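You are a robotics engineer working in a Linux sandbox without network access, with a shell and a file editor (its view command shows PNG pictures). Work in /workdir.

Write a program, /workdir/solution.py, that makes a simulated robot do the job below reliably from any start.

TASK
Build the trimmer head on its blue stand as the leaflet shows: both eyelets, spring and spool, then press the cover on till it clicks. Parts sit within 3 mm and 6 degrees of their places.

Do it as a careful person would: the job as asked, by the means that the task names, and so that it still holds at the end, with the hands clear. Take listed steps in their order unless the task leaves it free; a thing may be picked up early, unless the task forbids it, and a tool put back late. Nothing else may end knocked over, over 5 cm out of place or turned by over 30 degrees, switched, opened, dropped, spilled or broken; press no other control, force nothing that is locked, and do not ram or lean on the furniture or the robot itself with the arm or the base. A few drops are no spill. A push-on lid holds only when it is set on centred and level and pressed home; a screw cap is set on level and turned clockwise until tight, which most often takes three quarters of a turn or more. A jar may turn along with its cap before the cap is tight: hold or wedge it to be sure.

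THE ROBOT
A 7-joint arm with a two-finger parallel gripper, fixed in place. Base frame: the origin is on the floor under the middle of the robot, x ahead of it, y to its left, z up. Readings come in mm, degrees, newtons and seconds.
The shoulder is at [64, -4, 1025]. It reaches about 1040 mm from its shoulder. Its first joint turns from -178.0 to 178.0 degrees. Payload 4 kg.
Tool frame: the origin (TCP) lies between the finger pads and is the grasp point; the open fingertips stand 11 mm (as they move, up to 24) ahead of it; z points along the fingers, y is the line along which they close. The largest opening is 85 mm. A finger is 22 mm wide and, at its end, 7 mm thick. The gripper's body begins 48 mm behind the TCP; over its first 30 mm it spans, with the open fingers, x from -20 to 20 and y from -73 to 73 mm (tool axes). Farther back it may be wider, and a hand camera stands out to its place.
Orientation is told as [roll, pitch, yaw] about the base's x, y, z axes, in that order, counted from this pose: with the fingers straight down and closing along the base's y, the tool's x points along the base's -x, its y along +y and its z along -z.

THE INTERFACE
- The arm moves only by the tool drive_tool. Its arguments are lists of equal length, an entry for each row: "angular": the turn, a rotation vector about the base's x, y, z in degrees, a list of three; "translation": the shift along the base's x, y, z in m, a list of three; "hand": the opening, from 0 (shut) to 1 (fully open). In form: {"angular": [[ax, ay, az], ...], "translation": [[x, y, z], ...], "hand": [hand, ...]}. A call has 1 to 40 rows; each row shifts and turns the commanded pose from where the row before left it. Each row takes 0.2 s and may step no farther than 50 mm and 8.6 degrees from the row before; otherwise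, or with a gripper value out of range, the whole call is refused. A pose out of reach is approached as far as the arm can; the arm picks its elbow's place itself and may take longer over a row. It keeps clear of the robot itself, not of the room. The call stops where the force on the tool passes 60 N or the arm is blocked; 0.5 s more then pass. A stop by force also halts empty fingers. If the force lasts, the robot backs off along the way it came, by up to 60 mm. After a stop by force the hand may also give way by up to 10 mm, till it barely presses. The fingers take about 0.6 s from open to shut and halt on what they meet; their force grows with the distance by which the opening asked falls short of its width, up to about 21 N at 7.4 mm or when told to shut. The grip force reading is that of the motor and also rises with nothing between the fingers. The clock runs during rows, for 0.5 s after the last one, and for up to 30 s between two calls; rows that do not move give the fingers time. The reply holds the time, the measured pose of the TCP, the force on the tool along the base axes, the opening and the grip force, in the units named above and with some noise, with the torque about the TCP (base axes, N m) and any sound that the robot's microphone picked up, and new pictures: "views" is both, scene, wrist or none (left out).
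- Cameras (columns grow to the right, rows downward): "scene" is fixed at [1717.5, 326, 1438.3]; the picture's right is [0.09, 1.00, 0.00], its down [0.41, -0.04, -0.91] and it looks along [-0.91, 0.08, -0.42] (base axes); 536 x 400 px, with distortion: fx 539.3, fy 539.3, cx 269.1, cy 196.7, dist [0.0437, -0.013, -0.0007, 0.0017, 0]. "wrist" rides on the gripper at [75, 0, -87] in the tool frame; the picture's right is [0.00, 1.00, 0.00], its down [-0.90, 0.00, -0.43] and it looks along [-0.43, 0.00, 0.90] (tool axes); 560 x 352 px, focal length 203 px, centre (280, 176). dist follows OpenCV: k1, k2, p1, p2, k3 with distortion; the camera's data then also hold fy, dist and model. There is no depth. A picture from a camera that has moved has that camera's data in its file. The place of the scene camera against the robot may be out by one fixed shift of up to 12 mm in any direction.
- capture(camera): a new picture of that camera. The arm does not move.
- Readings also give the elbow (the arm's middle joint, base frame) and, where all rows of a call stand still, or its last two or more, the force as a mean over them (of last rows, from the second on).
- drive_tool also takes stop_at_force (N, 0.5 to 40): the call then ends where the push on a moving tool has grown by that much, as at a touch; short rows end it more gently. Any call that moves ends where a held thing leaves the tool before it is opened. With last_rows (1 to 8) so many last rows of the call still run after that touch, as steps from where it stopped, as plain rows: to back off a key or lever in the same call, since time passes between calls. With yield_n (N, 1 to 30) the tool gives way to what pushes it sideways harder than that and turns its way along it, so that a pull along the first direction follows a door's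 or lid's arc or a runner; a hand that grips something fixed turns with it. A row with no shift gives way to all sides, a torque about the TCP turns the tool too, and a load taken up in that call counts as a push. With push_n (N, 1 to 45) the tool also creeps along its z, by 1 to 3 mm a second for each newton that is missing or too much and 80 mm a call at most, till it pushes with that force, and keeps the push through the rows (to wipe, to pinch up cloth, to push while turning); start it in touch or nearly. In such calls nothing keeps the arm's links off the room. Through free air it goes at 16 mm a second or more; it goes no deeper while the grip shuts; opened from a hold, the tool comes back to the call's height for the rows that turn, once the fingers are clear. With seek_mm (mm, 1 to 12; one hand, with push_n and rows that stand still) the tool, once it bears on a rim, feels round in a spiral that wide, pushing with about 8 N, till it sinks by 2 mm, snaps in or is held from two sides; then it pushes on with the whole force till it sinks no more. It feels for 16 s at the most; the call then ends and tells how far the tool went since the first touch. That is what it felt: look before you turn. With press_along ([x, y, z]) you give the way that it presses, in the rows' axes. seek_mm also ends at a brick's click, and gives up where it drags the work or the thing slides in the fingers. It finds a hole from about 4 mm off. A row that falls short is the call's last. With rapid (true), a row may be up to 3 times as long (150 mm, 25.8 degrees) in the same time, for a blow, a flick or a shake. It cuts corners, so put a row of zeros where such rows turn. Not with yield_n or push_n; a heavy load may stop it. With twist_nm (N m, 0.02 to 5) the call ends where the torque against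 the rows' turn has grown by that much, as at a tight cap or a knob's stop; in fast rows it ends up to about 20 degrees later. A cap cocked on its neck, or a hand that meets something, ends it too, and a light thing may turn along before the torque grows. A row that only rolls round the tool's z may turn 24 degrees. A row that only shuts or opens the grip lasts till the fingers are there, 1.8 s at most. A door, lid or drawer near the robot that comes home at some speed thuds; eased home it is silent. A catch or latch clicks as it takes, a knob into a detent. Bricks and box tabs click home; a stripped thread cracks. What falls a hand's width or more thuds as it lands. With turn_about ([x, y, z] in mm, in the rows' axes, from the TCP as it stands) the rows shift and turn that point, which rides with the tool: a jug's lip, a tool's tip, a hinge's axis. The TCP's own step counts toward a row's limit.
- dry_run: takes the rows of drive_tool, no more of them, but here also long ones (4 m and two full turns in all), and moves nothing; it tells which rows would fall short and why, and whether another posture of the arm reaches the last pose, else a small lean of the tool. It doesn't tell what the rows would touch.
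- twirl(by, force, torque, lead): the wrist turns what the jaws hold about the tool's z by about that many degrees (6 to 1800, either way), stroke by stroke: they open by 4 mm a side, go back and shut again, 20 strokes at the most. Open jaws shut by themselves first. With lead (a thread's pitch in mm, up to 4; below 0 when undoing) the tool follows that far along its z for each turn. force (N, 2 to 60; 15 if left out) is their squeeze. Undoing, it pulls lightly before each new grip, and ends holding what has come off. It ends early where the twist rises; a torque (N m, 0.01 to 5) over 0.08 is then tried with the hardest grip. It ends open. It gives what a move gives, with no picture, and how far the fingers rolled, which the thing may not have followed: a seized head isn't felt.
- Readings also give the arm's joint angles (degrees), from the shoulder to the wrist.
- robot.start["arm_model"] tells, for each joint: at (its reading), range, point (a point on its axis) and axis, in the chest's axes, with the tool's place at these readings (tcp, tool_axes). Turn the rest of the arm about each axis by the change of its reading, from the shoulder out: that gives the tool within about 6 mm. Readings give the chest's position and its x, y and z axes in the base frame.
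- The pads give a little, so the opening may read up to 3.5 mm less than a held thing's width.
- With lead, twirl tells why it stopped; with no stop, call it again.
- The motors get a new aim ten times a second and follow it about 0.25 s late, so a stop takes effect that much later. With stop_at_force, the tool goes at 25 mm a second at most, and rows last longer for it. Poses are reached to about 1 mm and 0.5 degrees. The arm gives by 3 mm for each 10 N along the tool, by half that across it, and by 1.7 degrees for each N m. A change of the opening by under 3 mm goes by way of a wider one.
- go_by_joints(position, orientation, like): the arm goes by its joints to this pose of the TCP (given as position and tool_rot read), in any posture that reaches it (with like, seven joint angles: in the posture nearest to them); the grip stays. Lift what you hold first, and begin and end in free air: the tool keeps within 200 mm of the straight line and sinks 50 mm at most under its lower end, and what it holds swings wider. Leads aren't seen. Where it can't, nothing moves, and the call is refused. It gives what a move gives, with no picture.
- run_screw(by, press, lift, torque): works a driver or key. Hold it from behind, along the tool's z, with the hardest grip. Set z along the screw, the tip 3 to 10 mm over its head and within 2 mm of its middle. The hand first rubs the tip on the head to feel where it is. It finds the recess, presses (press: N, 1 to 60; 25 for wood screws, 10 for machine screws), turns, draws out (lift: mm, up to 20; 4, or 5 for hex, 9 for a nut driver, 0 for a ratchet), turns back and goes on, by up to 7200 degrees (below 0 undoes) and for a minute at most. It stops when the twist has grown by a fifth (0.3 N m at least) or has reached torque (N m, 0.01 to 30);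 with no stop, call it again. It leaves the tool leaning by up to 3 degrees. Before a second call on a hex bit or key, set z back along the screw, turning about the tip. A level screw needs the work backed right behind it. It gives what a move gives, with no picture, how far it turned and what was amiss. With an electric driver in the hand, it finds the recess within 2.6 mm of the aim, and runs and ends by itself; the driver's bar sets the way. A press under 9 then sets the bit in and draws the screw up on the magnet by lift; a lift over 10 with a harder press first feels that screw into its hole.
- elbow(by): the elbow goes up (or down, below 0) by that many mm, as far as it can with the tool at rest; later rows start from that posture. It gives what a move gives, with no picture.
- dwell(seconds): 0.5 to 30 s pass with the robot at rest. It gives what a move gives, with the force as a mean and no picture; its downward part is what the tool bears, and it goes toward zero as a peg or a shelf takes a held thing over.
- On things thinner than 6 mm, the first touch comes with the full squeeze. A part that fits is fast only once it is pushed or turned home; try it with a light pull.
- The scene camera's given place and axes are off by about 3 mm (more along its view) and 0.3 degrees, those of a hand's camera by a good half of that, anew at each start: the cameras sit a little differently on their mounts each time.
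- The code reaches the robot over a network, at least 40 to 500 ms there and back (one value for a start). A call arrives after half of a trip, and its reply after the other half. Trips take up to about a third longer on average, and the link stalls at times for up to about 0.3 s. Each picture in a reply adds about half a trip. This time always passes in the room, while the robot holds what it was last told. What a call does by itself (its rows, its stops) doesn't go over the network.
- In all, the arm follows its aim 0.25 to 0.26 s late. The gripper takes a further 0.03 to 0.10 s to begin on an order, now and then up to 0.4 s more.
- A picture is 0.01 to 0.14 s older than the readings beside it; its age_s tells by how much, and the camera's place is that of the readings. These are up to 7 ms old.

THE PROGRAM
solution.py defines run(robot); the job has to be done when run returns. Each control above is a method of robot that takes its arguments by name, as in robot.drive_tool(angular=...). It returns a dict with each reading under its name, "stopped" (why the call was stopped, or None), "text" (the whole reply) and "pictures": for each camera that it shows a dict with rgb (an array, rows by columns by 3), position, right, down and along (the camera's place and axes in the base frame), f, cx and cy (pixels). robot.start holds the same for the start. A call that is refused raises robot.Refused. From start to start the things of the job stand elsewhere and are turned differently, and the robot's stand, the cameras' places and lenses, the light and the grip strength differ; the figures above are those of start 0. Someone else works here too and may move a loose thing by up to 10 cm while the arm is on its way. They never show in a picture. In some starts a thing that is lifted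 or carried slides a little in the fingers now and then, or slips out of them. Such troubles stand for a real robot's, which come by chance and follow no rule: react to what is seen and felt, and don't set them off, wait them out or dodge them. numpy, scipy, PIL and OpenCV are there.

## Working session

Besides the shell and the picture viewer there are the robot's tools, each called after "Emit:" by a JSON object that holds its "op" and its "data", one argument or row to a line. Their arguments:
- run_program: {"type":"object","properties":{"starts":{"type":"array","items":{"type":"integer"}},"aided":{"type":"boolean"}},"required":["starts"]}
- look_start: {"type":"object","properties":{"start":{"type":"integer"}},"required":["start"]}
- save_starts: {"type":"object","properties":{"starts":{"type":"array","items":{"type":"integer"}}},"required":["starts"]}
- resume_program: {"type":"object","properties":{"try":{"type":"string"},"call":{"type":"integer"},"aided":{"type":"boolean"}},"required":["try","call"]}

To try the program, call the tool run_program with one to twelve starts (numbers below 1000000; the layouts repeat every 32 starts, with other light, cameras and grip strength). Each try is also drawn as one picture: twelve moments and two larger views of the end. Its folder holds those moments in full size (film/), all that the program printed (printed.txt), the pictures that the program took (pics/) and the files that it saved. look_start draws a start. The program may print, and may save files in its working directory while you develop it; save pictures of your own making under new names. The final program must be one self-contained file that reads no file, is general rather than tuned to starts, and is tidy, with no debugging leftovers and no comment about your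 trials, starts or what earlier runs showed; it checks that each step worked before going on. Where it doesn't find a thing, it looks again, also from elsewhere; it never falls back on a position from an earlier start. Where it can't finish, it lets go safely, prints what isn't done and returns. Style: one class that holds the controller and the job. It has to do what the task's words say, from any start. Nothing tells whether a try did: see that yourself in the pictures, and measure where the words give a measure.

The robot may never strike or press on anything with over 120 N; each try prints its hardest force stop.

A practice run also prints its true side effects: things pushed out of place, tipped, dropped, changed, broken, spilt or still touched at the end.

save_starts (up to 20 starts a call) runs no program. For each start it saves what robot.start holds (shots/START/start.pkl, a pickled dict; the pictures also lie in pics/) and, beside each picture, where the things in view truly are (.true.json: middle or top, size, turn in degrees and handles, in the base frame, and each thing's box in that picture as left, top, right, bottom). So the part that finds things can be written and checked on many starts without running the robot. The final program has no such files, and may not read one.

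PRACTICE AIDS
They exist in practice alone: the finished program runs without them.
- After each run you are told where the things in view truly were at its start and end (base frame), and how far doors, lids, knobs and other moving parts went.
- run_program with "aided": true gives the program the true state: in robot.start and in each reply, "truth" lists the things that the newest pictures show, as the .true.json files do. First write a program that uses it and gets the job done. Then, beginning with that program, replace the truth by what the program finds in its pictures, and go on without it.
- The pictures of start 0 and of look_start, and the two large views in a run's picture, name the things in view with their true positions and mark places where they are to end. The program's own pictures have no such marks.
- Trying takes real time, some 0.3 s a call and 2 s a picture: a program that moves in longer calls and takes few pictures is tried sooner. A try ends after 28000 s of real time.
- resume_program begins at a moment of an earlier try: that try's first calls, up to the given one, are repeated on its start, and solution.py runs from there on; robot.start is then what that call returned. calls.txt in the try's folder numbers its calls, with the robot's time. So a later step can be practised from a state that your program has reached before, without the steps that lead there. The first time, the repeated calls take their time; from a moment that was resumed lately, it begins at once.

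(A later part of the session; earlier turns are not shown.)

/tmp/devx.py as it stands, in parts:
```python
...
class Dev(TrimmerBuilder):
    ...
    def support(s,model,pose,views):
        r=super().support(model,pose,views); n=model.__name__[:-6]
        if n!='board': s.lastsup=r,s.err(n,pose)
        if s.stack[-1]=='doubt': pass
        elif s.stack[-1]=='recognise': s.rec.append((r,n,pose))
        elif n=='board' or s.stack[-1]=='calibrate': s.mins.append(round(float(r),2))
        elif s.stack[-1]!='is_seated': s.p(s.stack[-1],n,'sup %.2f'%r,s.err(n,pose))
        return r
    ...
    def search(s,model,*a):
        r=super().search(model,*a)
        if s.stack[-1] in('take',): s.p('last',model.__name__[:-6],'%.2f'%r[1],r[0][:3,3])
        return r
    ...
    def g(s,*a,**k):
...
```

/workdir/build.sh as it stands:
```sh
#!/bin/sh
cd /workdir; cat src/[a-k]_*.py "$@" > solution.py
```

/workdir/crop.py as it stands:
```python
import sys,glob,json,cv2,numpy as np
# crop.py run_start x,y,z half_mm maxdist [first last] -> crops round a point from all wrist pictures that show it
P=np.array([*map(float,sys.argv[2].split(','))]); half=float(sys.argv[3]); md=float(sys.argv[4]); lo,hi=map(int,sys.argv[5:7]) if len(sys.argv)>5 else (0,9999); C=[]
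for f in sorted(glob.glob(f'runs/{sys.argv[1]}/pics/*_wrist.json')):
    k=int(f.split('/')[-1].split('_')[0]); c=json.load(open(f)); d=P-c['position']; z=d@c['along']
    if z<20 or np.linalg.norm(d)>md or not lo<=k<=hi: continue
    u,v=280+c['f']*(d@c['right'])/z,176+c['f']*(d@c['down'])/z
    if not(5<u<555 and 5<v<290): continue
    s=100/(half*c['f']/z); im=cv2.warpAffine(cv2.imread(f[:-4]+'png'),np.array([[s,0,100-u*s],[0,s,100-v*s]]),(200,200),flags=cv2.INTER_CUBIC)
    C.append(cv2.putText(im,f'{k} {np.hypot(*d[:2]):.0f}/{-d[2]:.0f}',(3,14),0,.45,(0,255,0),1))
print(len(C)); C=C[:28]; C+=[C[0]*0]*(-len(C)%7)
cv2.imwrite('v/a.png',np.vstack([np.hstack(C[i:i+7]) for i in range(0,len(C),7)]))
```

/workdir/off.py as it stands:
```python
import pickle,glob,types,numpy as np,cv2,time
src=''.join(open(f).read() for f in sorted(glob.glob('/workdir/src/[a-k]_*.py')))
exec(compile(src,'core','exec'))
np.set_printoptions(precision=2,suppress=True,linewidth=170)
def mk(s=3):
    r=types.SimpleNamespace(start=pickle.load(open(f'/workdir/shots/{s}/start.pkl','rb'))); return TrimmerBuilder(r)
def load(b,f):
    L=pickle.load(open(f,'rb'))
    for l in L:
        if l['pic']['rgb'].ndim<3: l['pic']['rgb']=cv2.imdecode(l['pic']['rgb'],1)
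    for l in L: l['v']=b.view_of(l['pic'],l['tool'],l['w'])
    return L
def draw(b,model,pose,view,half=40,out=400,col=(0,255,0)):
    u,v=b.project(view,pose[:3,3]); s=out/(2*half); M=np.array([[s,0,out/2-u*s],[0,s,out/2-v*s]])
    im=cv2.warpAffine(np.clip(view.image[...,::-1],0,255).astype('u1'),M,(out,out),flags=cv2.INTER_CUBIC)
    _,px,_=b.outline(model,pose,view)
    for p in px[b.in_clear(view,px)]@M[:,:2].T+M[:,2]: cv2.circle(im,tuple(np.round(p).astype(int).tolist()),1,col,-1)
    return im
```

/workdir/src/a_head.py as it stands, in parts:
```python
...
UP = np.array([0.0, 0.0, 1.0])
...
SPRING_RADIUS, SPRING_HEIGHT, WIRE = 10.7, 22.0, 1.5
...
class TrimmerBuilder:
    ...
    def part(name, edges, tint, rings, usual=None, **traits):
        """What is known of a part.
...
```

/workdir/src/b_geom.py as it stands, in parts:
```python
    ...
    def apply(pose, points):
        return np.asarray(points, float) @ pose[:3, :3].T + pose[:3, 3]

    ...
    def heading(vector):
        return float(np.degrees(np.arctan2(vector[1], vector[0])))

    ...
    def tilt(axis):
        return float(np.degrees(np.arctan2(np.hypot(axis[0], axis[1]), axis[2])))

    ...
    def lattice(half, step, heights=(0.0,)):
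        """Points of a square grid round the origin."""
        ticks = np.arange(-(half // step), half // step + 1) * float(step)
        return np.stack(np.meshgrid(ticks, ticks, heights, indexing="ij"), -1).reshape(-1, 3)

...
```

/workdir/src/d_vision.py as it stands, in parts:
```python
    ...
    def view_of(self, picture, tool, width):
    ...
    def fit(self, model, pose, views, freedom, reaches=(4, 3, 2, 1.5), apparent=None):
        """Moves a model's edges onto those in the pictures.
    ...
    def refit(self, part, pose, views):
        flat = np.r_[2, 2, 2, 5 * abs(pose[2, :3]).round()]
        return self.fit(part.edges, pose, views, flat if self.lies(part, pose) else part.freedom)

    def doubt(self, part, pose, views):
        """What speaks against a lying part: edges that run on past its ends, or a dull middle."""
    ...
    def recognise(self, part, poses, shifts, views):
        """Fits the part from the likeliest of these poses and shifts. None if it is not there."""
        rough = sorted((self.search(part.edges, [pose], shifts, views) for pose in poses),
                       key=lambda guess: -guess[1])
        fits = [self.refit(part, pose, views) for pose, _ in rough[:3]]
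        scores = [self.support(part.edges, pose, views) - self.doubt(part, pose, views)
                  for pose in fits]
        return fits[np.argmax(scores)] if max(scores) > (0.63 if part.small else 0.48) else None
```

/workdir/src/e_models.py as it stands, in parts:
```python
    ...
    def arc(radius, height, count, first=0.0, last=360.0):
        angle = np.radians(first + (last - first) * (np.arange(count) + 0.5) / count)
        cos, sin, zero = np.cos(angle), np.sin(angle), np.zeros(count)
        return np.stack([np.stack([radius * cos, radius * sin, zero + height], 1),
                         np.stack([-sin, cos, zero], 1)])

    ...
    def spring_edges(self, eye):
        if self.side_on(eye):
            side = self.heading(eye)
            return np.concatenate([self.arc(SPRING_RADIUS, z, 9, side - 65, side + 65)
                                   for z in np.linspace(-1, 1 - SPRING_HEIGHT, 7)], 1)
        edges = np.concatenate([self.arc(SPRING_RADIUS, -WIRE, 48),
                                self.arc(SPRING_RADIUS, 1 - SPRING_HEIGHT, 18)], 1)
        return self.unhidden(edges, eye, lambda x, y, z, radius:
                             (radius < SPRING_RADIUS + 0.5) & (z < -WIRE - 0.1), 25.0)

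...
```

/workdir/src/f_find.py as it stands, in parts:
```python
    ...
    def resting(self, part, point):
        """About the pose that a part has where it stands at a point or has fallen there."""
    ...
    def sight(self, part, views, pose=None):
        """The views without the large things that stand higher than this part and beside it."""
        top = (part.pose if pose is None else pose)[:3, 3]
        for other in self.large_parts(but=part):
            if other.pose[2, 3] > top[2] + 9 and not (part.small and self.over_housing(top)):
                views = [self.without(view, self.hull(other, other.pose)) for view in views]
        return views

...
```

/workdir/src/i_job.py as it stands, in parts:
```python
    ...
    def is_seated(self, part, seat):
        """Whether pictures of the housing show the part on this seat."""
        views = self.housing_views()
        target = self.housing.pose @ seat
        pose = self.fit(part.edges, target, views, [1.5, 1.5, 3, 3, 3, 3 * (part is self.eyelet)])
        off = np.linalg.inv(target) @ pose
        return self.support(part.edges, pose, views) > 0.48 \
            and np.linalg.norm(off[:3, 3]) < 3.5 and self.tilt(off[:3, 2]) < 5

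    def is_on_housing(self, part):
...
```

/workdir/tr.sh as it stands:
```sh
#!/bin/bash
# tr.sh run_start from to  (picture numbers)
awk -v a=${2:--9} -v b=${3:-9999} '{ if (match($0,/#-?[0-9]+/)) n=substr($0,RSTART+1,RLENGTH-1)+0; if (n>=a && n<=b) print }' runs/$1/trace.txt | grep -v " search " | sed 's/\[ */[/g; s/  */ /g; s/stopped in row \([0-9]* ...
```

Emit:
{"op": "run_program", "data": {
  "starts": [5,27,3,14,22,30],
  "aided": true
}}

```text
start 5: the program ran to its end; ended at 929 s after 536 calls; force stops 0; side effects: none; picture: runs/041_start5/film.png
truly, at the start (base frame, mm): trimmer head stand middle [561.0, 307.0, 846.0], turned 138.0 degrees; line eyelet middle [703.0, 256.0, 809.0], turned -141.0 degrees; line eyelet middle [617.0, 207.0, 809.0], turned -173.0 degrees; feed spring middle [921.0, 48.0, 811.0], turned -66.0 degrees; line spool middle [722.0, 115.0, 835.0], turned -77.0 degrees; head cover middle [815.0, -6.0, 823.0], turned -35.0 degrees; trimmer head leaflet middle [301.0, 525.0, 933.0], turned -42.0 degrees
truly, at the end (base frame, mm): trimmer head stand middle [561.0, 307.0, 846.0], turned 138.0 degrees; line eyelet middle [600.0, 273.0, 873.0], turned -42.0 degrees; line eyelet middle [522.0, 342.0, 873.0], turned 138.0 degrees; feed spring middle [560.0, 307.0, 856.0], turned -8.0 degrees; line spool middle [722.0, 115.0, 835.0], turned -77.0 degrees; head cover middle [815.0, -6.0, 823.0], turned -35.0 degrees; filing kit lid middle [799.0, 300.0, 826.0], turned to -0.0 degrees (shut 0.0, open 120.0); file handle middle [785.0, 345.0, 814.0], turned -48.0 degrees; filing kit pack middle [800.0, 301.0, 808.0], turned -47.0 degrees; round file middle [836.0, 324.0, 812.0], turned 133.0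 degrees; depth gauge middle [838.0, 252.0, 805.0], turned -46.0 degrees; round file middle [842.0, 330.0, 812.0], turned 133.0 degrees; flat file middle [851.0, 331.0, 817.0], turned -47.0 degrees; left guide roller middle [851.0, 280.0, 809.0], turned to -36000.0 degrees (shut -36000.0, open 36000.0); roller guide middle [861.0, 270.0, 808.0], turned -48.0 degrees; right guide roller middle [870.0, 260.0, 809.0], turned to -36000.0 degrees (shut -36000.0, open 36000.0)
truly, parts that move: filing kit lid turns from 0 (shut) to 120 (open) degrees: -0 at the start, -0 to -0 on the way, -0 at the end; left guide roller turns from -36000 (shut) to 36000 (open) degrees: -36000 at the start, -36000 to -36000 on the way, -36000 at the end; right guide roller turns from -36000 (shut) to 36000 (open) degrees: -36000 at the start, -36000 to -36000 on the way, -36000 at the end
Drop eyelet lift Setback: the eyelet slipped out of the fingers. Setback: the fingers met something beside the eyelet. Drop spring way Setback: the spring slipped out of the fingers. Setback: the spring is not in sight. Setback: the spring is no longer where it was. done 3 calls 533 pics 141 real 988 j3 58 F 3

start 27: the program ran to its end; ended at 752 s after 392 calls; force stops 0; side effects: none; picture: runs/041_start27/film.png
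truly, at the start (base frame, mm): trimmer head stand middle [413.0, 403.0, 846.0], turned -47.0 degrees; line eyelet middle [676.0, 240.0, 813.0], turned 77.0 degrees; line eyelet middle [713.0, 274.0, 813.0], turned 91.0 degrees; feed spring middle [674.0, 53.0, 811.0], turned 1.0 degrees; line spool middle [626.0, 321.0, 835.0], turned -59.0 degrees; head cover middle [782.0, 116.0, 822.0], turned -142.0 degrees
truly, at the end (base frame, mm): trimmer head stand middle [413.0, 403.0, 846.0], turned -47.0 degrees; line eyelet middle [449.0, 365.0, 873.0], turned 133.0 degrees; line eyelet middle [377.0, 441.0, 873.0], turned 133.0 degrees; feed spring middle [413.0, 403.0, 856.0], turned 151.0 degrees; line spool middle [626.0, 321.0, 835.0], turned -59.0 degrees; head cover middle [782.0, 116.0, 822.0], turned -142.0 degrees; filing kit lid middle [728.0, 441.0, 826.0], turned to -0.0 degrees (shut 0.0, open 120.0); file handle middle [714.0, 486.0, 814.0], turned -48.0 degrees; filing kit pack middle [728.0, 442.0, 808.0], turned -47.0 degrees; blue head parts tray middle [676.0, 214.0, 810.0], turned -42.0 degrees; depth gauge middle [767.0, 393.0, 805.0], turned -45.0 degrees; round file middle [765.0, 465.0, 812.0], turned 133.0 degrees; round file middle [770.0, 471.0, 812.0], turned 133.0 degrees; left guide roller middle [780.0, 421.0, 809.0], turned to -36000.0 degrees (shut -36000.0, open 36000.0); flat file middle [780.0, 472.0, 817.0], turned -47.0 degrees; roller guide middle [789.0, 411.0, 808.0], turned -47.0 degrees
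truly, parts that move: filing kit lid turns from 0 (shut) to 120 (open) degrees: -0 at the start, -0 to -0 on the way, -0 at the end; left guide roller turns from -36000 (shut) to 36000 (open) degrees: -36000 at the start, -36000 to -36000 on the way, -36000 at the end; right guide roller turns from -36000 (shut) to 36000 (open) degrees: -36000 at the start, -36000 to -36000 on the way, -36000 at the end
Drop eyelet way Setback: the eyelet slipped out of the fingers. Drop spring in Setback: the spring slipped out of the fingers. Setback: the spring is not on its seat. done 3 calls 389 pics 88 real 780 j3 68 F 5

start 3: the program ran to its end; ended at 647 s after 397 calls; force stops 0; side effects: none; picture: runs/041_start3/film.png
truly, at the start (base frame, mm): trimmer head stand middle [525.0, 367.0, 846.0], turned 140.0 degrees; line eyelet middle [896.0, 126.0, 809.0], turned -55.0 degrees; line eyelet middle [689.0, 329.0, 809.0], turned -79.0 degrees; feed spring middle [560.0, 191.0, 815.0], turned -136.0 degrees; line spool middle [701.0, 215.0, 835.0], turned 44.0 degrees; head cover middle [750.0, 29.0, 821.0], turned -112.0 degrees
truly, at the end (base frame, mm): trimmer head stand middle [525.0, 367.0, 846.0], turned 140.0 degrees; line eyelet middle [485.0, 400.0, 873.0], turned -40.0 degrees; line eyelet middle [564.0, 333.0, 873.0], turned -41.0 degrees; feed spring middle [525.0, 369.0, 856.0], turned -1.0 degrees; line spool middle [701.0, 215.0, 835.0], turned 44.0 degrees; head cover middle [750.0, 29.0, 821.0], turned -112.0 degrees; file handle middle [749.0, 451.0, 814.0], turned -48.0 degrees; filing kit lid middle [763.0, 406.0, 826.0], turned to 0.0 degrees (shut 0.0, open 120.0); filing kit pack middle [764.0, 406.0,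 808.0], turned -47.0 degrees; round file middle [800.0, 430.0, 812.0], turned 133.0 degrees; round file middle [806.0, 435.0, 812.0], turned 133.0 degrees; flat file middle [816.0, 436.0, 817.0], turned -47.0 degrees; trimmer head leaflet middle [252.0, 603.0, 933.0], turned -45.0 degrees; depth gauge middle [803.0, 358.0, 805.0], turned -45.0 degrees; left guide roller middle [815.0, 386.0, 809.0], turned to -36000.0 degrees (shut -36000.0, open 36000.0); roller guide middle [825.0, 376.0, 808.0], turned -47.0 degrees
truly, parts that move: filing kit lid turns from 0 (shut) to 120 (open) degrees: -0 at the start, -0 to -0 on the way, 0 at the end; left guide roller turns from -36000 (shut) to 36000 (open) degrees: -36000 at the start, -36000 to -36000 on the way, -36000 at the end; right guide roller turns from -36000 (shut) to 36000 (open) degrees: -36000 at the start, -36000 to -36000 on the way, -36000 at the end
Setback: the eyelet is no longer where it was. Drop eyelet way Setback: the eyelet slipped out of the fingers. Drop spring in Setback: the spring slipped out of the fingers. done 3 calls 396 pics 84 real 740 j3 53 F 4

start 14: the program ran to its end; ended at 787 s after 369 calls; force stops 0; side effects: none; picture: runs/041_start14/film.png
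truly, at the start (base frame, mm): trimmer head stand middle [510.0, 237.0, 846.0], turned -38.0 degrees; line eyelet middle [662.0, 218.0, 809.0], turned 101.0 degrees; line eyelet middle [599.0, -23.0, 809.0], turned 74.0 degrees; feed spring middle [623.0, 187.0, 811.0], turned -95.0 degrees; line spool middle [710.0, 84.0, 835.0], turned 83.0 degrees; head cover middle [860.0, 42.0, 820.0], turned -44.0 degrees; blue head parts tray middle [721.0, 25.0, 810.0], turned -45.0 degrees; filing kit lid middle [763.0, 264.0, 826.0], turned to -0.0 degrees (shut 0.0, open 120.0); file handle middle [749.0, 309.0, 814.0], turned -48.0 degrees; filing kit pack middle [764.0, 265.0, 808.0], turned -47.0 degrees; depth gauge middle [803.0, 216.0, 805.0], turned -45.0 degrees; round file middle [800.0, 289.0, 812.0], turned 133.0 degrees; left guide roller middle [815.0, 244.0, 809.0], turned to -36000.0 degrees (shut -36000.0, open 36000.0); round file middle [806.0, 294.0, 812.0], turned 133.0 degrees; roller guide middle [825.0, 234.0, 808.0], turned -47.0 degrees; flat file middle [816.0, 295.0, 817.0], turned -47.0 degrees
truly, at the end (base frame, mm): trimmer head stand middle [510.0, 237.0, 846.0], turned -38.0 degrees; line eyelet middle [551.0, 205.0, 873.0], turned 142.0 degrees; line eyelet middle [469.0, 269.0, 873.0], turned 142.0 degrees; feed spring middle [510.0, 236.0, 856.0], turned 131.0 degrees; line spool middle [710.0, 84.0, 835.0], turned 83.0 degrees; head cover middle [860.0, 42.0, 820.0], turned -44.0 degrees; file handle middle [749.0, 309.0, 814.0], turned -48.0 degrees; filing kit lid middle [763.0, 264.0, 826.0], turned to -0.0 degrees (shut 0.0, open 120.0); filing kit pack middle [764.0, 265.0, 808.0], turned -47.0 degrees; round file middle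 [800.0, 289.0, 812.0], turned 133.0 degrees; round file middle [806.0, 294.0, 812.0], turned 133.0 degrees; flat file middle [816.0, 295.0, 817.0], turned -47.0 degrees; depth gauge middle [803.0, 216.0, 805.0], turned -45.0 degrees; left guide roller middle [815.0, 244.0, 809.0], turned to -36000.0 degrees (shut -36000.0, open 36000.0); roller guide middle [825.0, 234.0, 808.0], turned -47.0 degrees; tuning screwdriver middle [425.0, 609.0, 803.0], turned -50.0 degrees
truly, parts that move: filing kit lid turns from 0 (shut) to 120 (open) degrees: -0 at the start, -0 to -0 on the way, -0 at the end; left guide roller turns from -36000 (shut) to 36000 (open) degrees: -36000 at the start, -36000 to -36000 on the way, -36000 at the end; right guide roller turns from -36000 (shut) to 36000 (open) degrees: -36000 at the start, -36000 to -36000 on the way, -36000 at the end
Drop eyelet way Setback: the eyelet slipped out of the fingers. Setback: the fingers met something beside the eyelet. Drop spring in Setback: the spring slipped out of the fingers. done 3 calls 368 pics 86 real 813 j3 45 F 4

start 22: the program ran to its end; ended at 532 s after 289 calls; force stops 0; side effects: none; picture: runs/041_start22/film.png
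truly, at the start (base frame, mm): trimmer head stand middle [455.0, 337.0, 846.0], turned 133.0 degrees; line eyelet middle [652.0, 57.0, 813.0], turned 142.0 degrees; line eyelet middle [557.0, 280.0, 809.0], turned 82.0 degrees; feed spring middle [783.0, 191.0, 811.0], turned -60.0 degrees; line spool middle [604.0, 171.0, 835.0], turned 38.0 degrees; head cover middle [833.0, 86.0, 819.0], turned 172.0 degrees; trimmer head leaflet middle [207.0, 608.0, 933.0], turned -43.0 degrees
truly, at the end (base frame, mm): trimmer head stand middle [455.0, 337.0, 846.0], turned 133.0 degrees; line eyelet middle [419.0, 375.0, 873.0], turned 133.0 degrees; line eyelet middle [490.0, 299.0, 873.0], turned 133.0 degrees; feed spring middle [454.0, 338.0, 856.0], turned -5.0 degrees; line spool middle [604.0, 171.0, 835.0], turned 38.0 degrees; head cover middle [833.0, 86.0, 819.0], turned 172.0 degrees; file handle middle [714.0, 415.0, 814.0], turned -48.0 degrees; trimmer head leaflet middle [207.0, 608.0, 933.0], turned -43.0 degrees; filing kit lid middle [728.0, 370.0, 826.0], turned to -0.0 degrees (shut 0.0, open 120.0); filing kit pack middle [728.0, 371.0, 808.0], turned -47.0 degrees; tuning screwdriver middle [390.0, 715.0, 803.0], turned -50.0 degrees; round file middle [765.0, 395.0, 812.0], turned 133.0 degrees; round file middle [770.0, 400.0, 812.0], turned 133.0 degrees; flat file middle [780.0, 401.0, 817.0], turned -47.0 degrees; depth gauge middle [767.0, 322.0, 805.0], turned -45.0 degrees; roller guide middle [789.0, 340.0, 808.0], turned -47.0 degrees
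truly, parts that move: filing kit lid turns from 0 (shut) to 120 (open) degrees: -0 at the start, -0 to -0 on the way, -0 at the end; left guide roller turns from -36000 (shut) to 36000 (open) degrees: -36000 at the start, -36000 to -36000 on the way, -36000 at the end; right guide roller turns from -36000 (shut) to 36000 (open) degrees: -36000 at the start, -36000 to -36000 on the way, -36000 at the end
Drop eyelet lift Setback: the eyelet slipped out of the fingers. Drop spring way Setback: the spring slipped out of the fingers. done 3 calls 288 pics 64 real 560 j3 66 F 3

start 30: the program ran to its end; ended at 1124 s after 623 calls; force stops 0; side effects: none; picture: runs/041_start30/film.png
truly, at the start (base frame, mm): trimmer head stand middle [446.0, 394.0, 846.0], turned -57.0 degrees; line eyelet middle [466.0, 224.0, 809.0], turned 12.0 degrees; line eyelet middle [400.0, 228.0, 809.0], turned -36.0 degrees; feed spring middle [686.0, 186.0, 815.0], turned 69.0 degrees; line spool middle [606.0, 231.0, 835.0], turned -134.0 degrees; head cover middle [751.0, 85.0, 823.0], turned -29.0 degrees; trimmer head leaflet middle [218.0, 632.0, 933.0], turned -42.0 degrees
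truly, at the end (base frame, mm): trimmer head stand middle [393.0, 360.0, 846.0], turned -57.0 degrees; line eyelet middle [422.0, 316.0, 873.0], turned -56.0 degrees; line eyelet middle [365.0, 403.0, 873.0], turned -57.0 degrees; feed spring middle [681.0, 206.0, 815.0], turned -89.0 degrees; line spool middle [606.0, 231.0, 835.0], turned -134.0 degrees; head cover middle [751.0, 85.0, 823.0], turned -29.0 degrees; file handle middle [678.0, 450.0, 814.0], turned -48.0 degrees; filing kit lid middle [693.0, 406.0, 826.0], turned to -0.0 degrees (shut 0.0, open 120.0); filing kit pack middle [693.0, 406.0, 808.0], turned -47.0 degrees; round file middle [729.0, 430.0, 812.0], turned 133.0 degrees; round file middle [735.0, 435.0, 812.0], turned 133.0 degrees; flat file middle [745.0, 436.0, 817.0], turned -47.0 degrees; depth gauge middle [732.0, 357.0, 805.0], turned -45.0 degrees; roller guide middle [754.0, 375.0, 808.0], turned -47.0 degrees; blue head parts tray middle [640.0, 166.0, 810.0], turned -33.0 degrees; flange nut middle [803.0, 237.0, 804.0], turned -45.0 degrees
truly, parts that move: filing kit lid turns from 0 (shut) to 120 (open) degrees: -0 at the start, -0 to -0 on the way, -0 at the end; left guide roller turns from -36000 (shut) to 36000 (open) degrees: -36000 at the start, -36000 to -36000 on the way, -36000 at the end; right guide roller turns from -36000 (shut) to 36000 (open) degrees: -36000 at the start, -36000 to -36000 on the way, -36000 at the end; grease gun plunger slides from 0 (shut) to 13 (open) mm: -0 at the start, -0 to -0 on the way, -0 at the end
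GAVE UP
Drop eyelet in Setback: the eyelet slipped out of the fingers. Drop spring way Setback: the spring slipped out of the fingers. Setback: the fingers met something beside the spring. Setback: the spring is not in sight. Setback: the spring is not in sight. Setback: the spring is not in sight. done 2 calls 622 pics 170 real 1180 j3 66 F 13
```

```bash
cd /workdir; f(){ grep "DROP\|take\|release\|Setb\|inspect $2\|stop\|last" runs/041_start$1/trace.txt | awk '/DROP spring/{f=1} f' | sed 's/\[ */[/g; s/  */ /g; s/^ //; s/ c[0-9]* / /; s/stopped in row \([0-9]*\): the force on the tool changed.*/touch r\1/; s/ rel .*//' | awk '!/inspect/ || /sup (0\.[5-9]|1)/ || /ERR \[-?[0-9]\.[0-9]* -?[0-9]\./' | cut -c1-125; }; for s in 30 27 5; do echo == $s; f $s spring | head -24; done; python crop.py 041_start30 681,206,815 35 200 >/dev/null
```

```text
== 30
#71 DROP spring way
Setback: the spring slipped out of the fingers.
#88 inspect spring sup 0.66 [768. 402.1 812.7] y50.0 t90.0 ERR [79.2 188.3 -2.3] yaw -41.0 tilt90
#88 take spring slant 16 turn -135 d12 True [755.5 376.3 824.1] y0.0 t0.0 ERR [74.5 170.3 -1.9] yaw 89.0 tilt90
#89 last spring 0.63 [756.5 376.3 823.1]
#89 stop [750. 371. 856.] F [-0.8, -0.8, 1.8] w 36.6 touch r3
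Setback: the fingers met something beside the spring.
#96 inspect spring sup 0.61 [755.8 375. 824.1] y0.0 t0.0 ERR [74.8 169. -1.9] yaw 89.0 tilt90
#102 inspect spring sup 0.60 [755.7 375.1 824.1] y0.0 t0.0 ERR [74.7 169.1 -1.9] yaw 89.0 tilt90
#103 inspect spring sup 0.76 [781.8 393. 812.2] y40.0 t90.0 ERR [92.6 179.7 -2.8] yaw -51.0 tilt90
#116 inspect spring sup 0.77 [687.3 506.8 813. ] y40.0 t90.0 ERR [-2.3 293.8 -2. ] yaw -51.0 tilt90
#117 inspect spring sup 0.82 [935.2 158.9 813.9] y60.0 t90.0 ERR [248. -56.2 -1.1] yaw -31.0 tilt90
#120 inspect spring sup 0.83 [931.1 161.5 813.7] y50.0 t90.0 ERR [243.4 -53.3 -1.3] yaw -41.0 tilt90
#121 inspect spring sup 0.65 [690.2 206.2 812.6] y0.0 t90.0 ERR [-1.8 0. -2.4] yaw 89.0 tilt90
Setback: the spring is not in sight.
#139 inspect spring sup 0.52 [691.9 207.8 813.6] y0.0 t90.0 ERR [-0.1 1.9 -1.4] yaw 89.0 tilt90
#140 inspect spring sup 0.68 [972.7 96.4 813.3] y40.0 t90.0 ERR [283.2 -116.5 -1.7] yaw -51.0 tilt90
#143 inspect spring sup 0.64 [815.3 392.2 813.7] y40.0 t90.0 ERR [126.3 178.7 -1.3] yaw -51.0 tilt90
#145 inspect spring sup 0.94 [936.2 159.4 812.9] y60.0 t90.0 ERR [249.6 -56. -2.1] yaw -31.0 tilt90
Setback: the spring is not in sight.
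#164 inspect spring sup 0.61 [756.1 374.6 824.1] y0.0 t0.0 ERR [75.1 168.6 -1.9] yaw 89.0 tilt90
#165 inspect spring sup 0.83 [690.3 505.4 813.3] y50.0 t90.0 ERR [1.4 291.8 -1.7] yaw -41.0 tilt90
#168 inspect spring sup 0.76 [782.2 394.7 812.5] y50.0 t90.0 ERR [94.4 180. -2.5] yaw -41.0 tilt90
Setback: the spring is not in sight.
== 27
#63 DROP spring in
Setback: the spring slipped out of the fingers.
#72 inspect spring sup 0.94 [430.9 376. 866.8] y0.0 t0.0 ERR [-1.1 -1. -0.2] yaw -43.0 tilt0
#72 take spring slant 16 turn 120 d16 True [430.9 376. 866.8] y0.0 t0.0 ERR [-1.1 -1. -0.2] yaw -43.0 tilt0
#73 last spring 0.86 [431.9 377. 867.8]
#74 stop [407. 397.7 877.1] F [0.0, 0.5, 0.5] w 21.7 touch r24
#74 release [411.9 402.3 866.6] y103.3 t0.3 ERR [-0. 0.3 -0.4] yaw -49.7 tilt1 F [0.0, 0.5, 0.5]
Setback: the spring is not on its seat.
#83 inspect spring sup 0.93 [411.5 402.2 866.8] y0.0 t0.0 ERR [-0.5 0.2 -0.2] yaw 27.0 tilt0
#83 take spring slant 0 turn -135 d16 True [411.5 402.2 866.8] y0.0 t0.0 ERR [-0.5 0.2 -0.2] yaw 27.0 tilt0
#84 last spring 0.59 [412.5 402.2 871.8]
#85 stop [412.6 402.2 871.9] F [-0.8, 0.2, 0.9] w 21.2 touch r24
#85 release [412.5 402.1 863.3] y-1.8 t0.0 ERR [-0.5 -0.9 -3.7] yaw 27.2 tilt0 F [-0.8, 0.2, 0.9]
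== 5
#65 DROP spring way
Setback: the spring slipped out of the fingers.
#80 inspect spring sup 0.51 [979.7 -18.3 811.9] y20.0 t90.0 ERR [0.2 1.3 0.9] yaw 77.0 tilt90
#95 inspect spring sup 0.85 [796. 400.6 814.5] y40.0 t90.0 ERR [-181.2 416.2 3.5] yaw -83.0 tilt90
#96 inspect spring sup 0.63 [860.2 271.7 824.1] y0.0 t0.0 ERR [-108.8 294.7 2.1] yaw 57.0 tilt90
Setback: the spring is not in sight.
#116 inspect spring sup 0.54 [977.8 -16.1 812.8] y30.0 t90.0 ERR [-0.9 1.5 1.8] yaw 87.0 tilt90
#121 take spring slant 140 turn 0 d16 False [980.5 -20.8 812.1] y10.0 t90.0 ERR [0.6 0.4 1.1] yaw 67.0 tilt90
#122 last spring 0.39 [981.5 -21.8 807.1]
Setback: the spring is no longer where it was.
#129 inspect spring sup 0.61 [979.9 -16. 812. ] y30.0 t90.0 ERR [1.1 2. 1. ] yaw 87.0 tilt90
#134 take spring slant 140 turn 0 d16 False [979.7 -18. 812.4] y20.0 t90.0 ERR [0.3 1.4 1.4] yaw 77.0 tilt90
#135 last spring 0.45 [980.7 -18. 811.4]
#135 stop [611. 95.7 839.8] F [0.0, -0.8, -0.2] w 23.0 touch r20
#135 release [616.8 105.8 807.1] y59.6 t168.0 ERR [-2. -1.3 0.9] yaw 87.6 tilt15 F [0.0, -0.8, -0.2]
#136 inspect spring sup 0.91 [622. 106.7 824.1] y0.0 t0.0 ERR [1. 1.7 -1.9] yaw 29.0 tilt0
#136 take spring slant 0 turn -165 d12 True [622. 106.7 824.1] y0.0 t0.0 ERR [1. 1.7 -1.9] yaw 29.0 tilt0
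#137 last spring 0.85 [621. 106.7 829.1]
#138 stop [561.1 307.9 878.4] F [0.5, 0.2, 0.4] w 22.0 touch r25
#138 release [561. 307.8 864.9] y18.7 t0.1 ERR [0.9 0.8 -2.1] yaw 26.7 tilt1 F [0.5, 0.2, 0.4]
```

View /workdir/v/a.png

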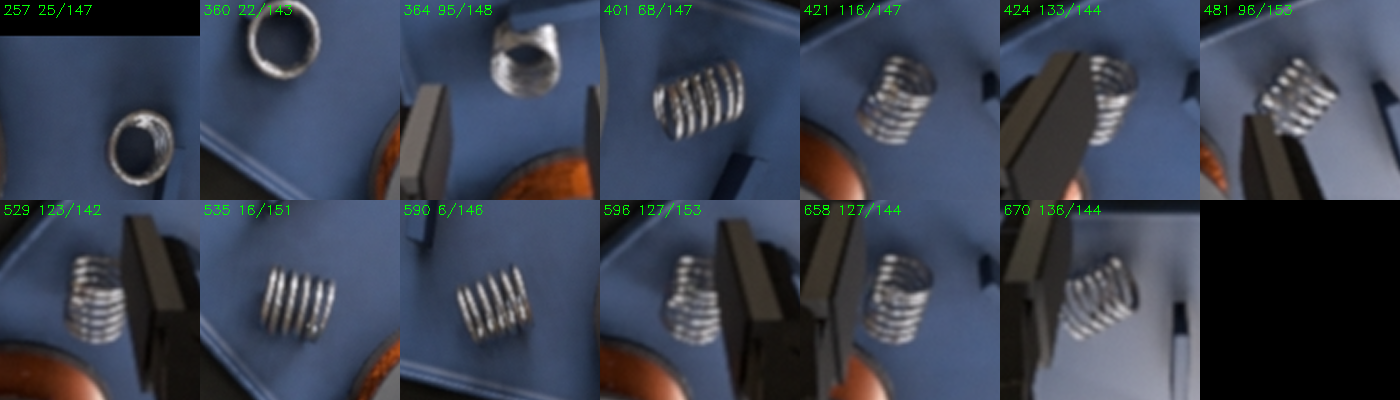

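```bash
cd /workdir; ./tr.sh 041_start27 74 77; python t22.py 039 040 041; cat > t26.py <<'E'
from off import *
b=mk(); D=[d for d in pickle.load(open('lying.pkl','rb')) if d['name']=='spring' and (d['T'] and d['T']['tilt'] in range(80,100) or not d['T'] and d['sup']>.55)]
for d in D: l=d['l']; d['v']=b.view_of(dict(l['pic'],rgb=cv2.imdecode(l['pic']['rgb'],1)),l['tool'],l['w'])
p=b.spring; p.dropped=True
for n,span,half,R in((7,20,65,10.7),(11,20,55,10),(12,21,55,10),(12,22,55,10),(12,22,45,10),(10,18,50,10)):
    p.edges=lambda eye:np.concatenate([b.arc(R,z,5,b.heading(eye)-half,b.heading(eye)+half) for z in np.linspace(-span/2,span/2,n)-11],1)
    T=[];F=[];E=[]
    for d in D:
        l=d['l']; b.camera_fix=l['fix']; b.bench=l['bench']; b.board=l['board']
        for q in('housing','spool','cover'): getattr(b,q).pose=l['poses'].get(q)
        c=np.array(d['T']['centre'])+[2,-2,0] if d['T'] else d['p']
        up=b.resting(p,c); views=b.sight(p,[d['v']],up)
        rough=sorted((b.search(p.edges,[up@s],b.lattice(9,1),views) for s in p.tumbles),key=lambda g:-g[1])
        fits=[b.refit(p,q,views) for q,_ in rough[:3]]; sc=[b.support(p.edges,q,views)-b.doubt(p,q,views) for q in fits]; q=fits[np.argmax(sc)]
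        (T if d['T'] else F).append(max(sc))
        if d['T']: E.append(np.hypot(*(b.apply(q,-UP*11)-d['T']['centre'])[:2]))
    print(n,span,half,'T',np.sort(T),'F',np.sort(F)[-4:],'E',np.sort(E)[-3:])
E
python t26.py
```

```text
#74 c331 hover w 21.7 [3.6 0. 12. ] [412. 401.8 938. ] y103.3 t0.3 ERR [0.1 -0.2 -1. ] yaw -49.7 tilt1
#74 c331 check_housing housing sup 0.77 [412.5 402. 881.8] y-46.7 t0.0 ERR [-0.5 -1. -0.2] yaw 0.3 tilt0
#74 c333 stop [407. 397.7 877.1] F [0.0, 0.5, 0.5] w 21.7 touch r24
#74 c333 release [411.9 402.3 866.6] y103.3 t0.3 ERR [-0. 0.3 -0.4] yaw -49.7 tilt1 F [0.0, 0.5, 0.5] rel [-0.6 -0.2 -15.3]
#76 c343 inspect housing sup 0.87 [412.5 402. 881.8] y-46.8 t0.0 ERR [-0.5 -1. -0.2] yaw 0.2 tilt0
#76 c343 seated spring False 0.71 
Setback: the spring is not on its seat.
#76 c343 survey
265
7 20 65 T [0.51 0.62 0.62 0.66 0.71 0.74 0.75 0.83 0.83 0.92 0.95] F [0.41 0.45 0.56 0.64] E [1.99 2.08 3.67]
11 20 55 T [0.69 0.73 0.76 0.77 0.79 0.81 0.83 0.86 0.95 1.02 1.03] F [0.4  0.57 0.58 0.62] E [2.35 2.36 2.86]
12 21 55 T [0.67 0.69 0.73 0.74 0.78 0.79 0.81 0.87 0.9  1.   1.03] F [0.41 0.41 0.54 0.6 ] E [2.11 2.24 2.74]
12 22 55 T [0.64 0.66 0.7  0.74 0.75 0.76 0.79 0.84 0.91 0.92 0.97] F [0.39 0.42 0.5  0.52] E [2.33 2.48 2.53]
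12 22 45 T [0.69 0.71 0.75 0.77 0.77 0.78 0.84 0.86 0.91 0.99 1.02] F [0.42 0.52 0.56 0.62] E [1.79 1.8  2.02]
10 18 50 T [0.68 0.76 0.81 0.83 0.83 0.84 0.86 0.91 0.96 1.03 1.06] F [0.54 0.58 0.6  0.6 ] E [3.18 3.21 3.31]
```

```bash
cd /workdir; python - <<'E'
def sub(p,a,b):
    s=open(p).read(); assert s.count(a)==1,(p,a,s.count(a)); open(p,'w').write(s.replace(a,b))
sub('src/e_models.py','''            return np.concatenate([self.arc(SPRING_RADIUS, z, 9, side - 65, side + 65)
                                   for z in np.linspace(-1, 1 - SPRING_HEIGHT, 7)], 1)''','''            return np.concatenate([self.arc(SPRING_RADIUS - WIRE / 2, z, 5, side - 45, side + 45)
                                   for z in np.linspace(0, -SPRING_HEIGHT, 12)], 1)''')
sub('src/d_vision.py','(0.63 if part.small else 0.48)','(0.66 if part.small else 0.48)')
E
cat > t27.py <<'E'
from off import *
import re,sys
b=mk(); C=[]; R=[]
for f in sorted(glob.glob('runs/0[34]*/trace.txt')):
    t=open(f).read(); ks=[]
    for m in re.finditer(r'release[^\n]*rel \[([^\]]*)\]\n(?:(?![^\n]*(?:seated|take))[^\n]*\n)*? *#(\d+) c\d+ seated spring (\w+)',t):
        if abs(np.array(m[1].split(),float)-[0,0,-15]).max()<6: ks.append((int(m[2]),m[3]))
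    if not ks: continue
    L=pickle.load(open(f[:-9]+'log.pkl','rb'))
    for k,res in ks:
        V=[b.view_of(dict(l['pic'],rgb=cv2.imdecode(l['pic']['rgb'],1)),l['tool'],l['w']) for l in L[k-1:k+1]]; b.camera_fix=L[k]['fix']
        h=L[min(k+1,len(L)-1)]['poses']['housing']; tg=h@b.spring.seats[0]; o=[]
        for fr in([1.5,1.5,3,3,3,0],[2,2,1,1,1,0]):
            p=b.fit(b.spring.edges,tg,V,fr); off=np.linalg.inv(tg)@p; o+=[b.support(b.spring.edges,p,V),np.hypot(*off[:2,3]),off[2,3],b.tilt(off[:3,2])]
        R.append(o)
        if res=='False' or o[3]>4 or np.hypot(o[1],o[2])>3: print(f[5:-10],k,res,np.array(o)); p=b.fit(b.spring.edges,tg,V,[1.5,1.5,3,3,3,0]); C+=[draw(b,b.spring.edges,p,v,25,250) for v in V]
R=np.array(R); print(len(R),R.min(0),R.max(0),sep='\n')
cv2.imwrite('v/a.png',np.hstack(C[:6]))
E
python t27.py
```

```text
033_start267 35 True [0.68 2.87 1.48 3.8  0.68 3.26 0.28 0.29]
039_start20 76 True [ 0.69  1.08 -3.07  3.03  0.67  0.95  0.11  0.18]
041_start27 76 False [ 0.71  2.59 -2.96  1.02  0.7   1.31 -0.04  0.03]
041_start27 87 True [ 0.74  1.65  0.62  4.06  0.73  1.55 -0.21  0.21]
30
[ 0.6   0.4  -3.07  0.47  0.59  0.32 -0.27  0.03]
[0.78 2.87 1.48 4.06 0.78 3.26 0.53 0.4 ]
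```

View /workdir/v/a.png

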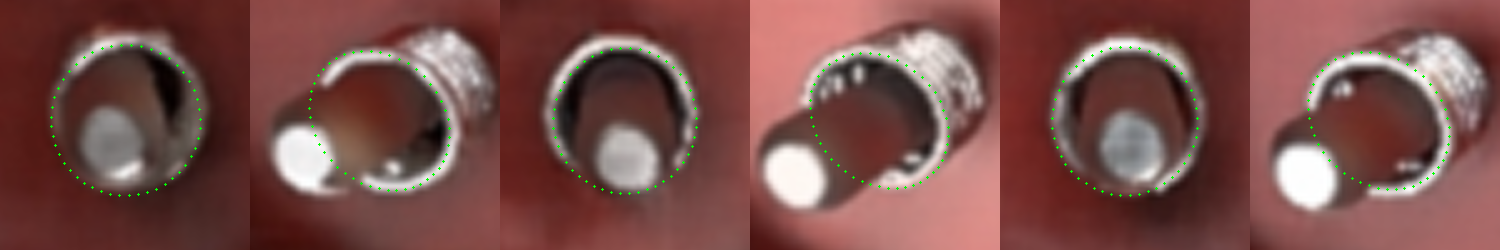

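```bash
cd /workdir; python - <<'E'
def sub(p,a,b):
    s=open(p).read(); assert s.count(a)==1,(p,a,s.count(a)); open(p,'w').write(s.replace(a,b))
sub('src/i_job.py','''        off = np.linalg.inv(target) @ pose
        return self.support(part.edges, pose, views) > 0.48 \\
            and np.linalg.norm(off[:3, 3]) < 3.5 and self.tilt(off[:3, 2]) < 5
''','''        off, play = np.linalg.inv(target) @ pose, 5.5 if part is self.spring else 3.5
        return self.support(part.edges, pose, views) > 0.48 \\
            and np.linalg.norm(off[:3, 3]) < play and self.tilt(off[:3, 2]) < 1.5 * play
''')
E
awk 'length>100{print FILENAME": "FNR}' src/[a-k]_*.py; cp -r src old/src9; ./build.sh src/dev.py; python -c "import solution"
```

```text
(no output)
```

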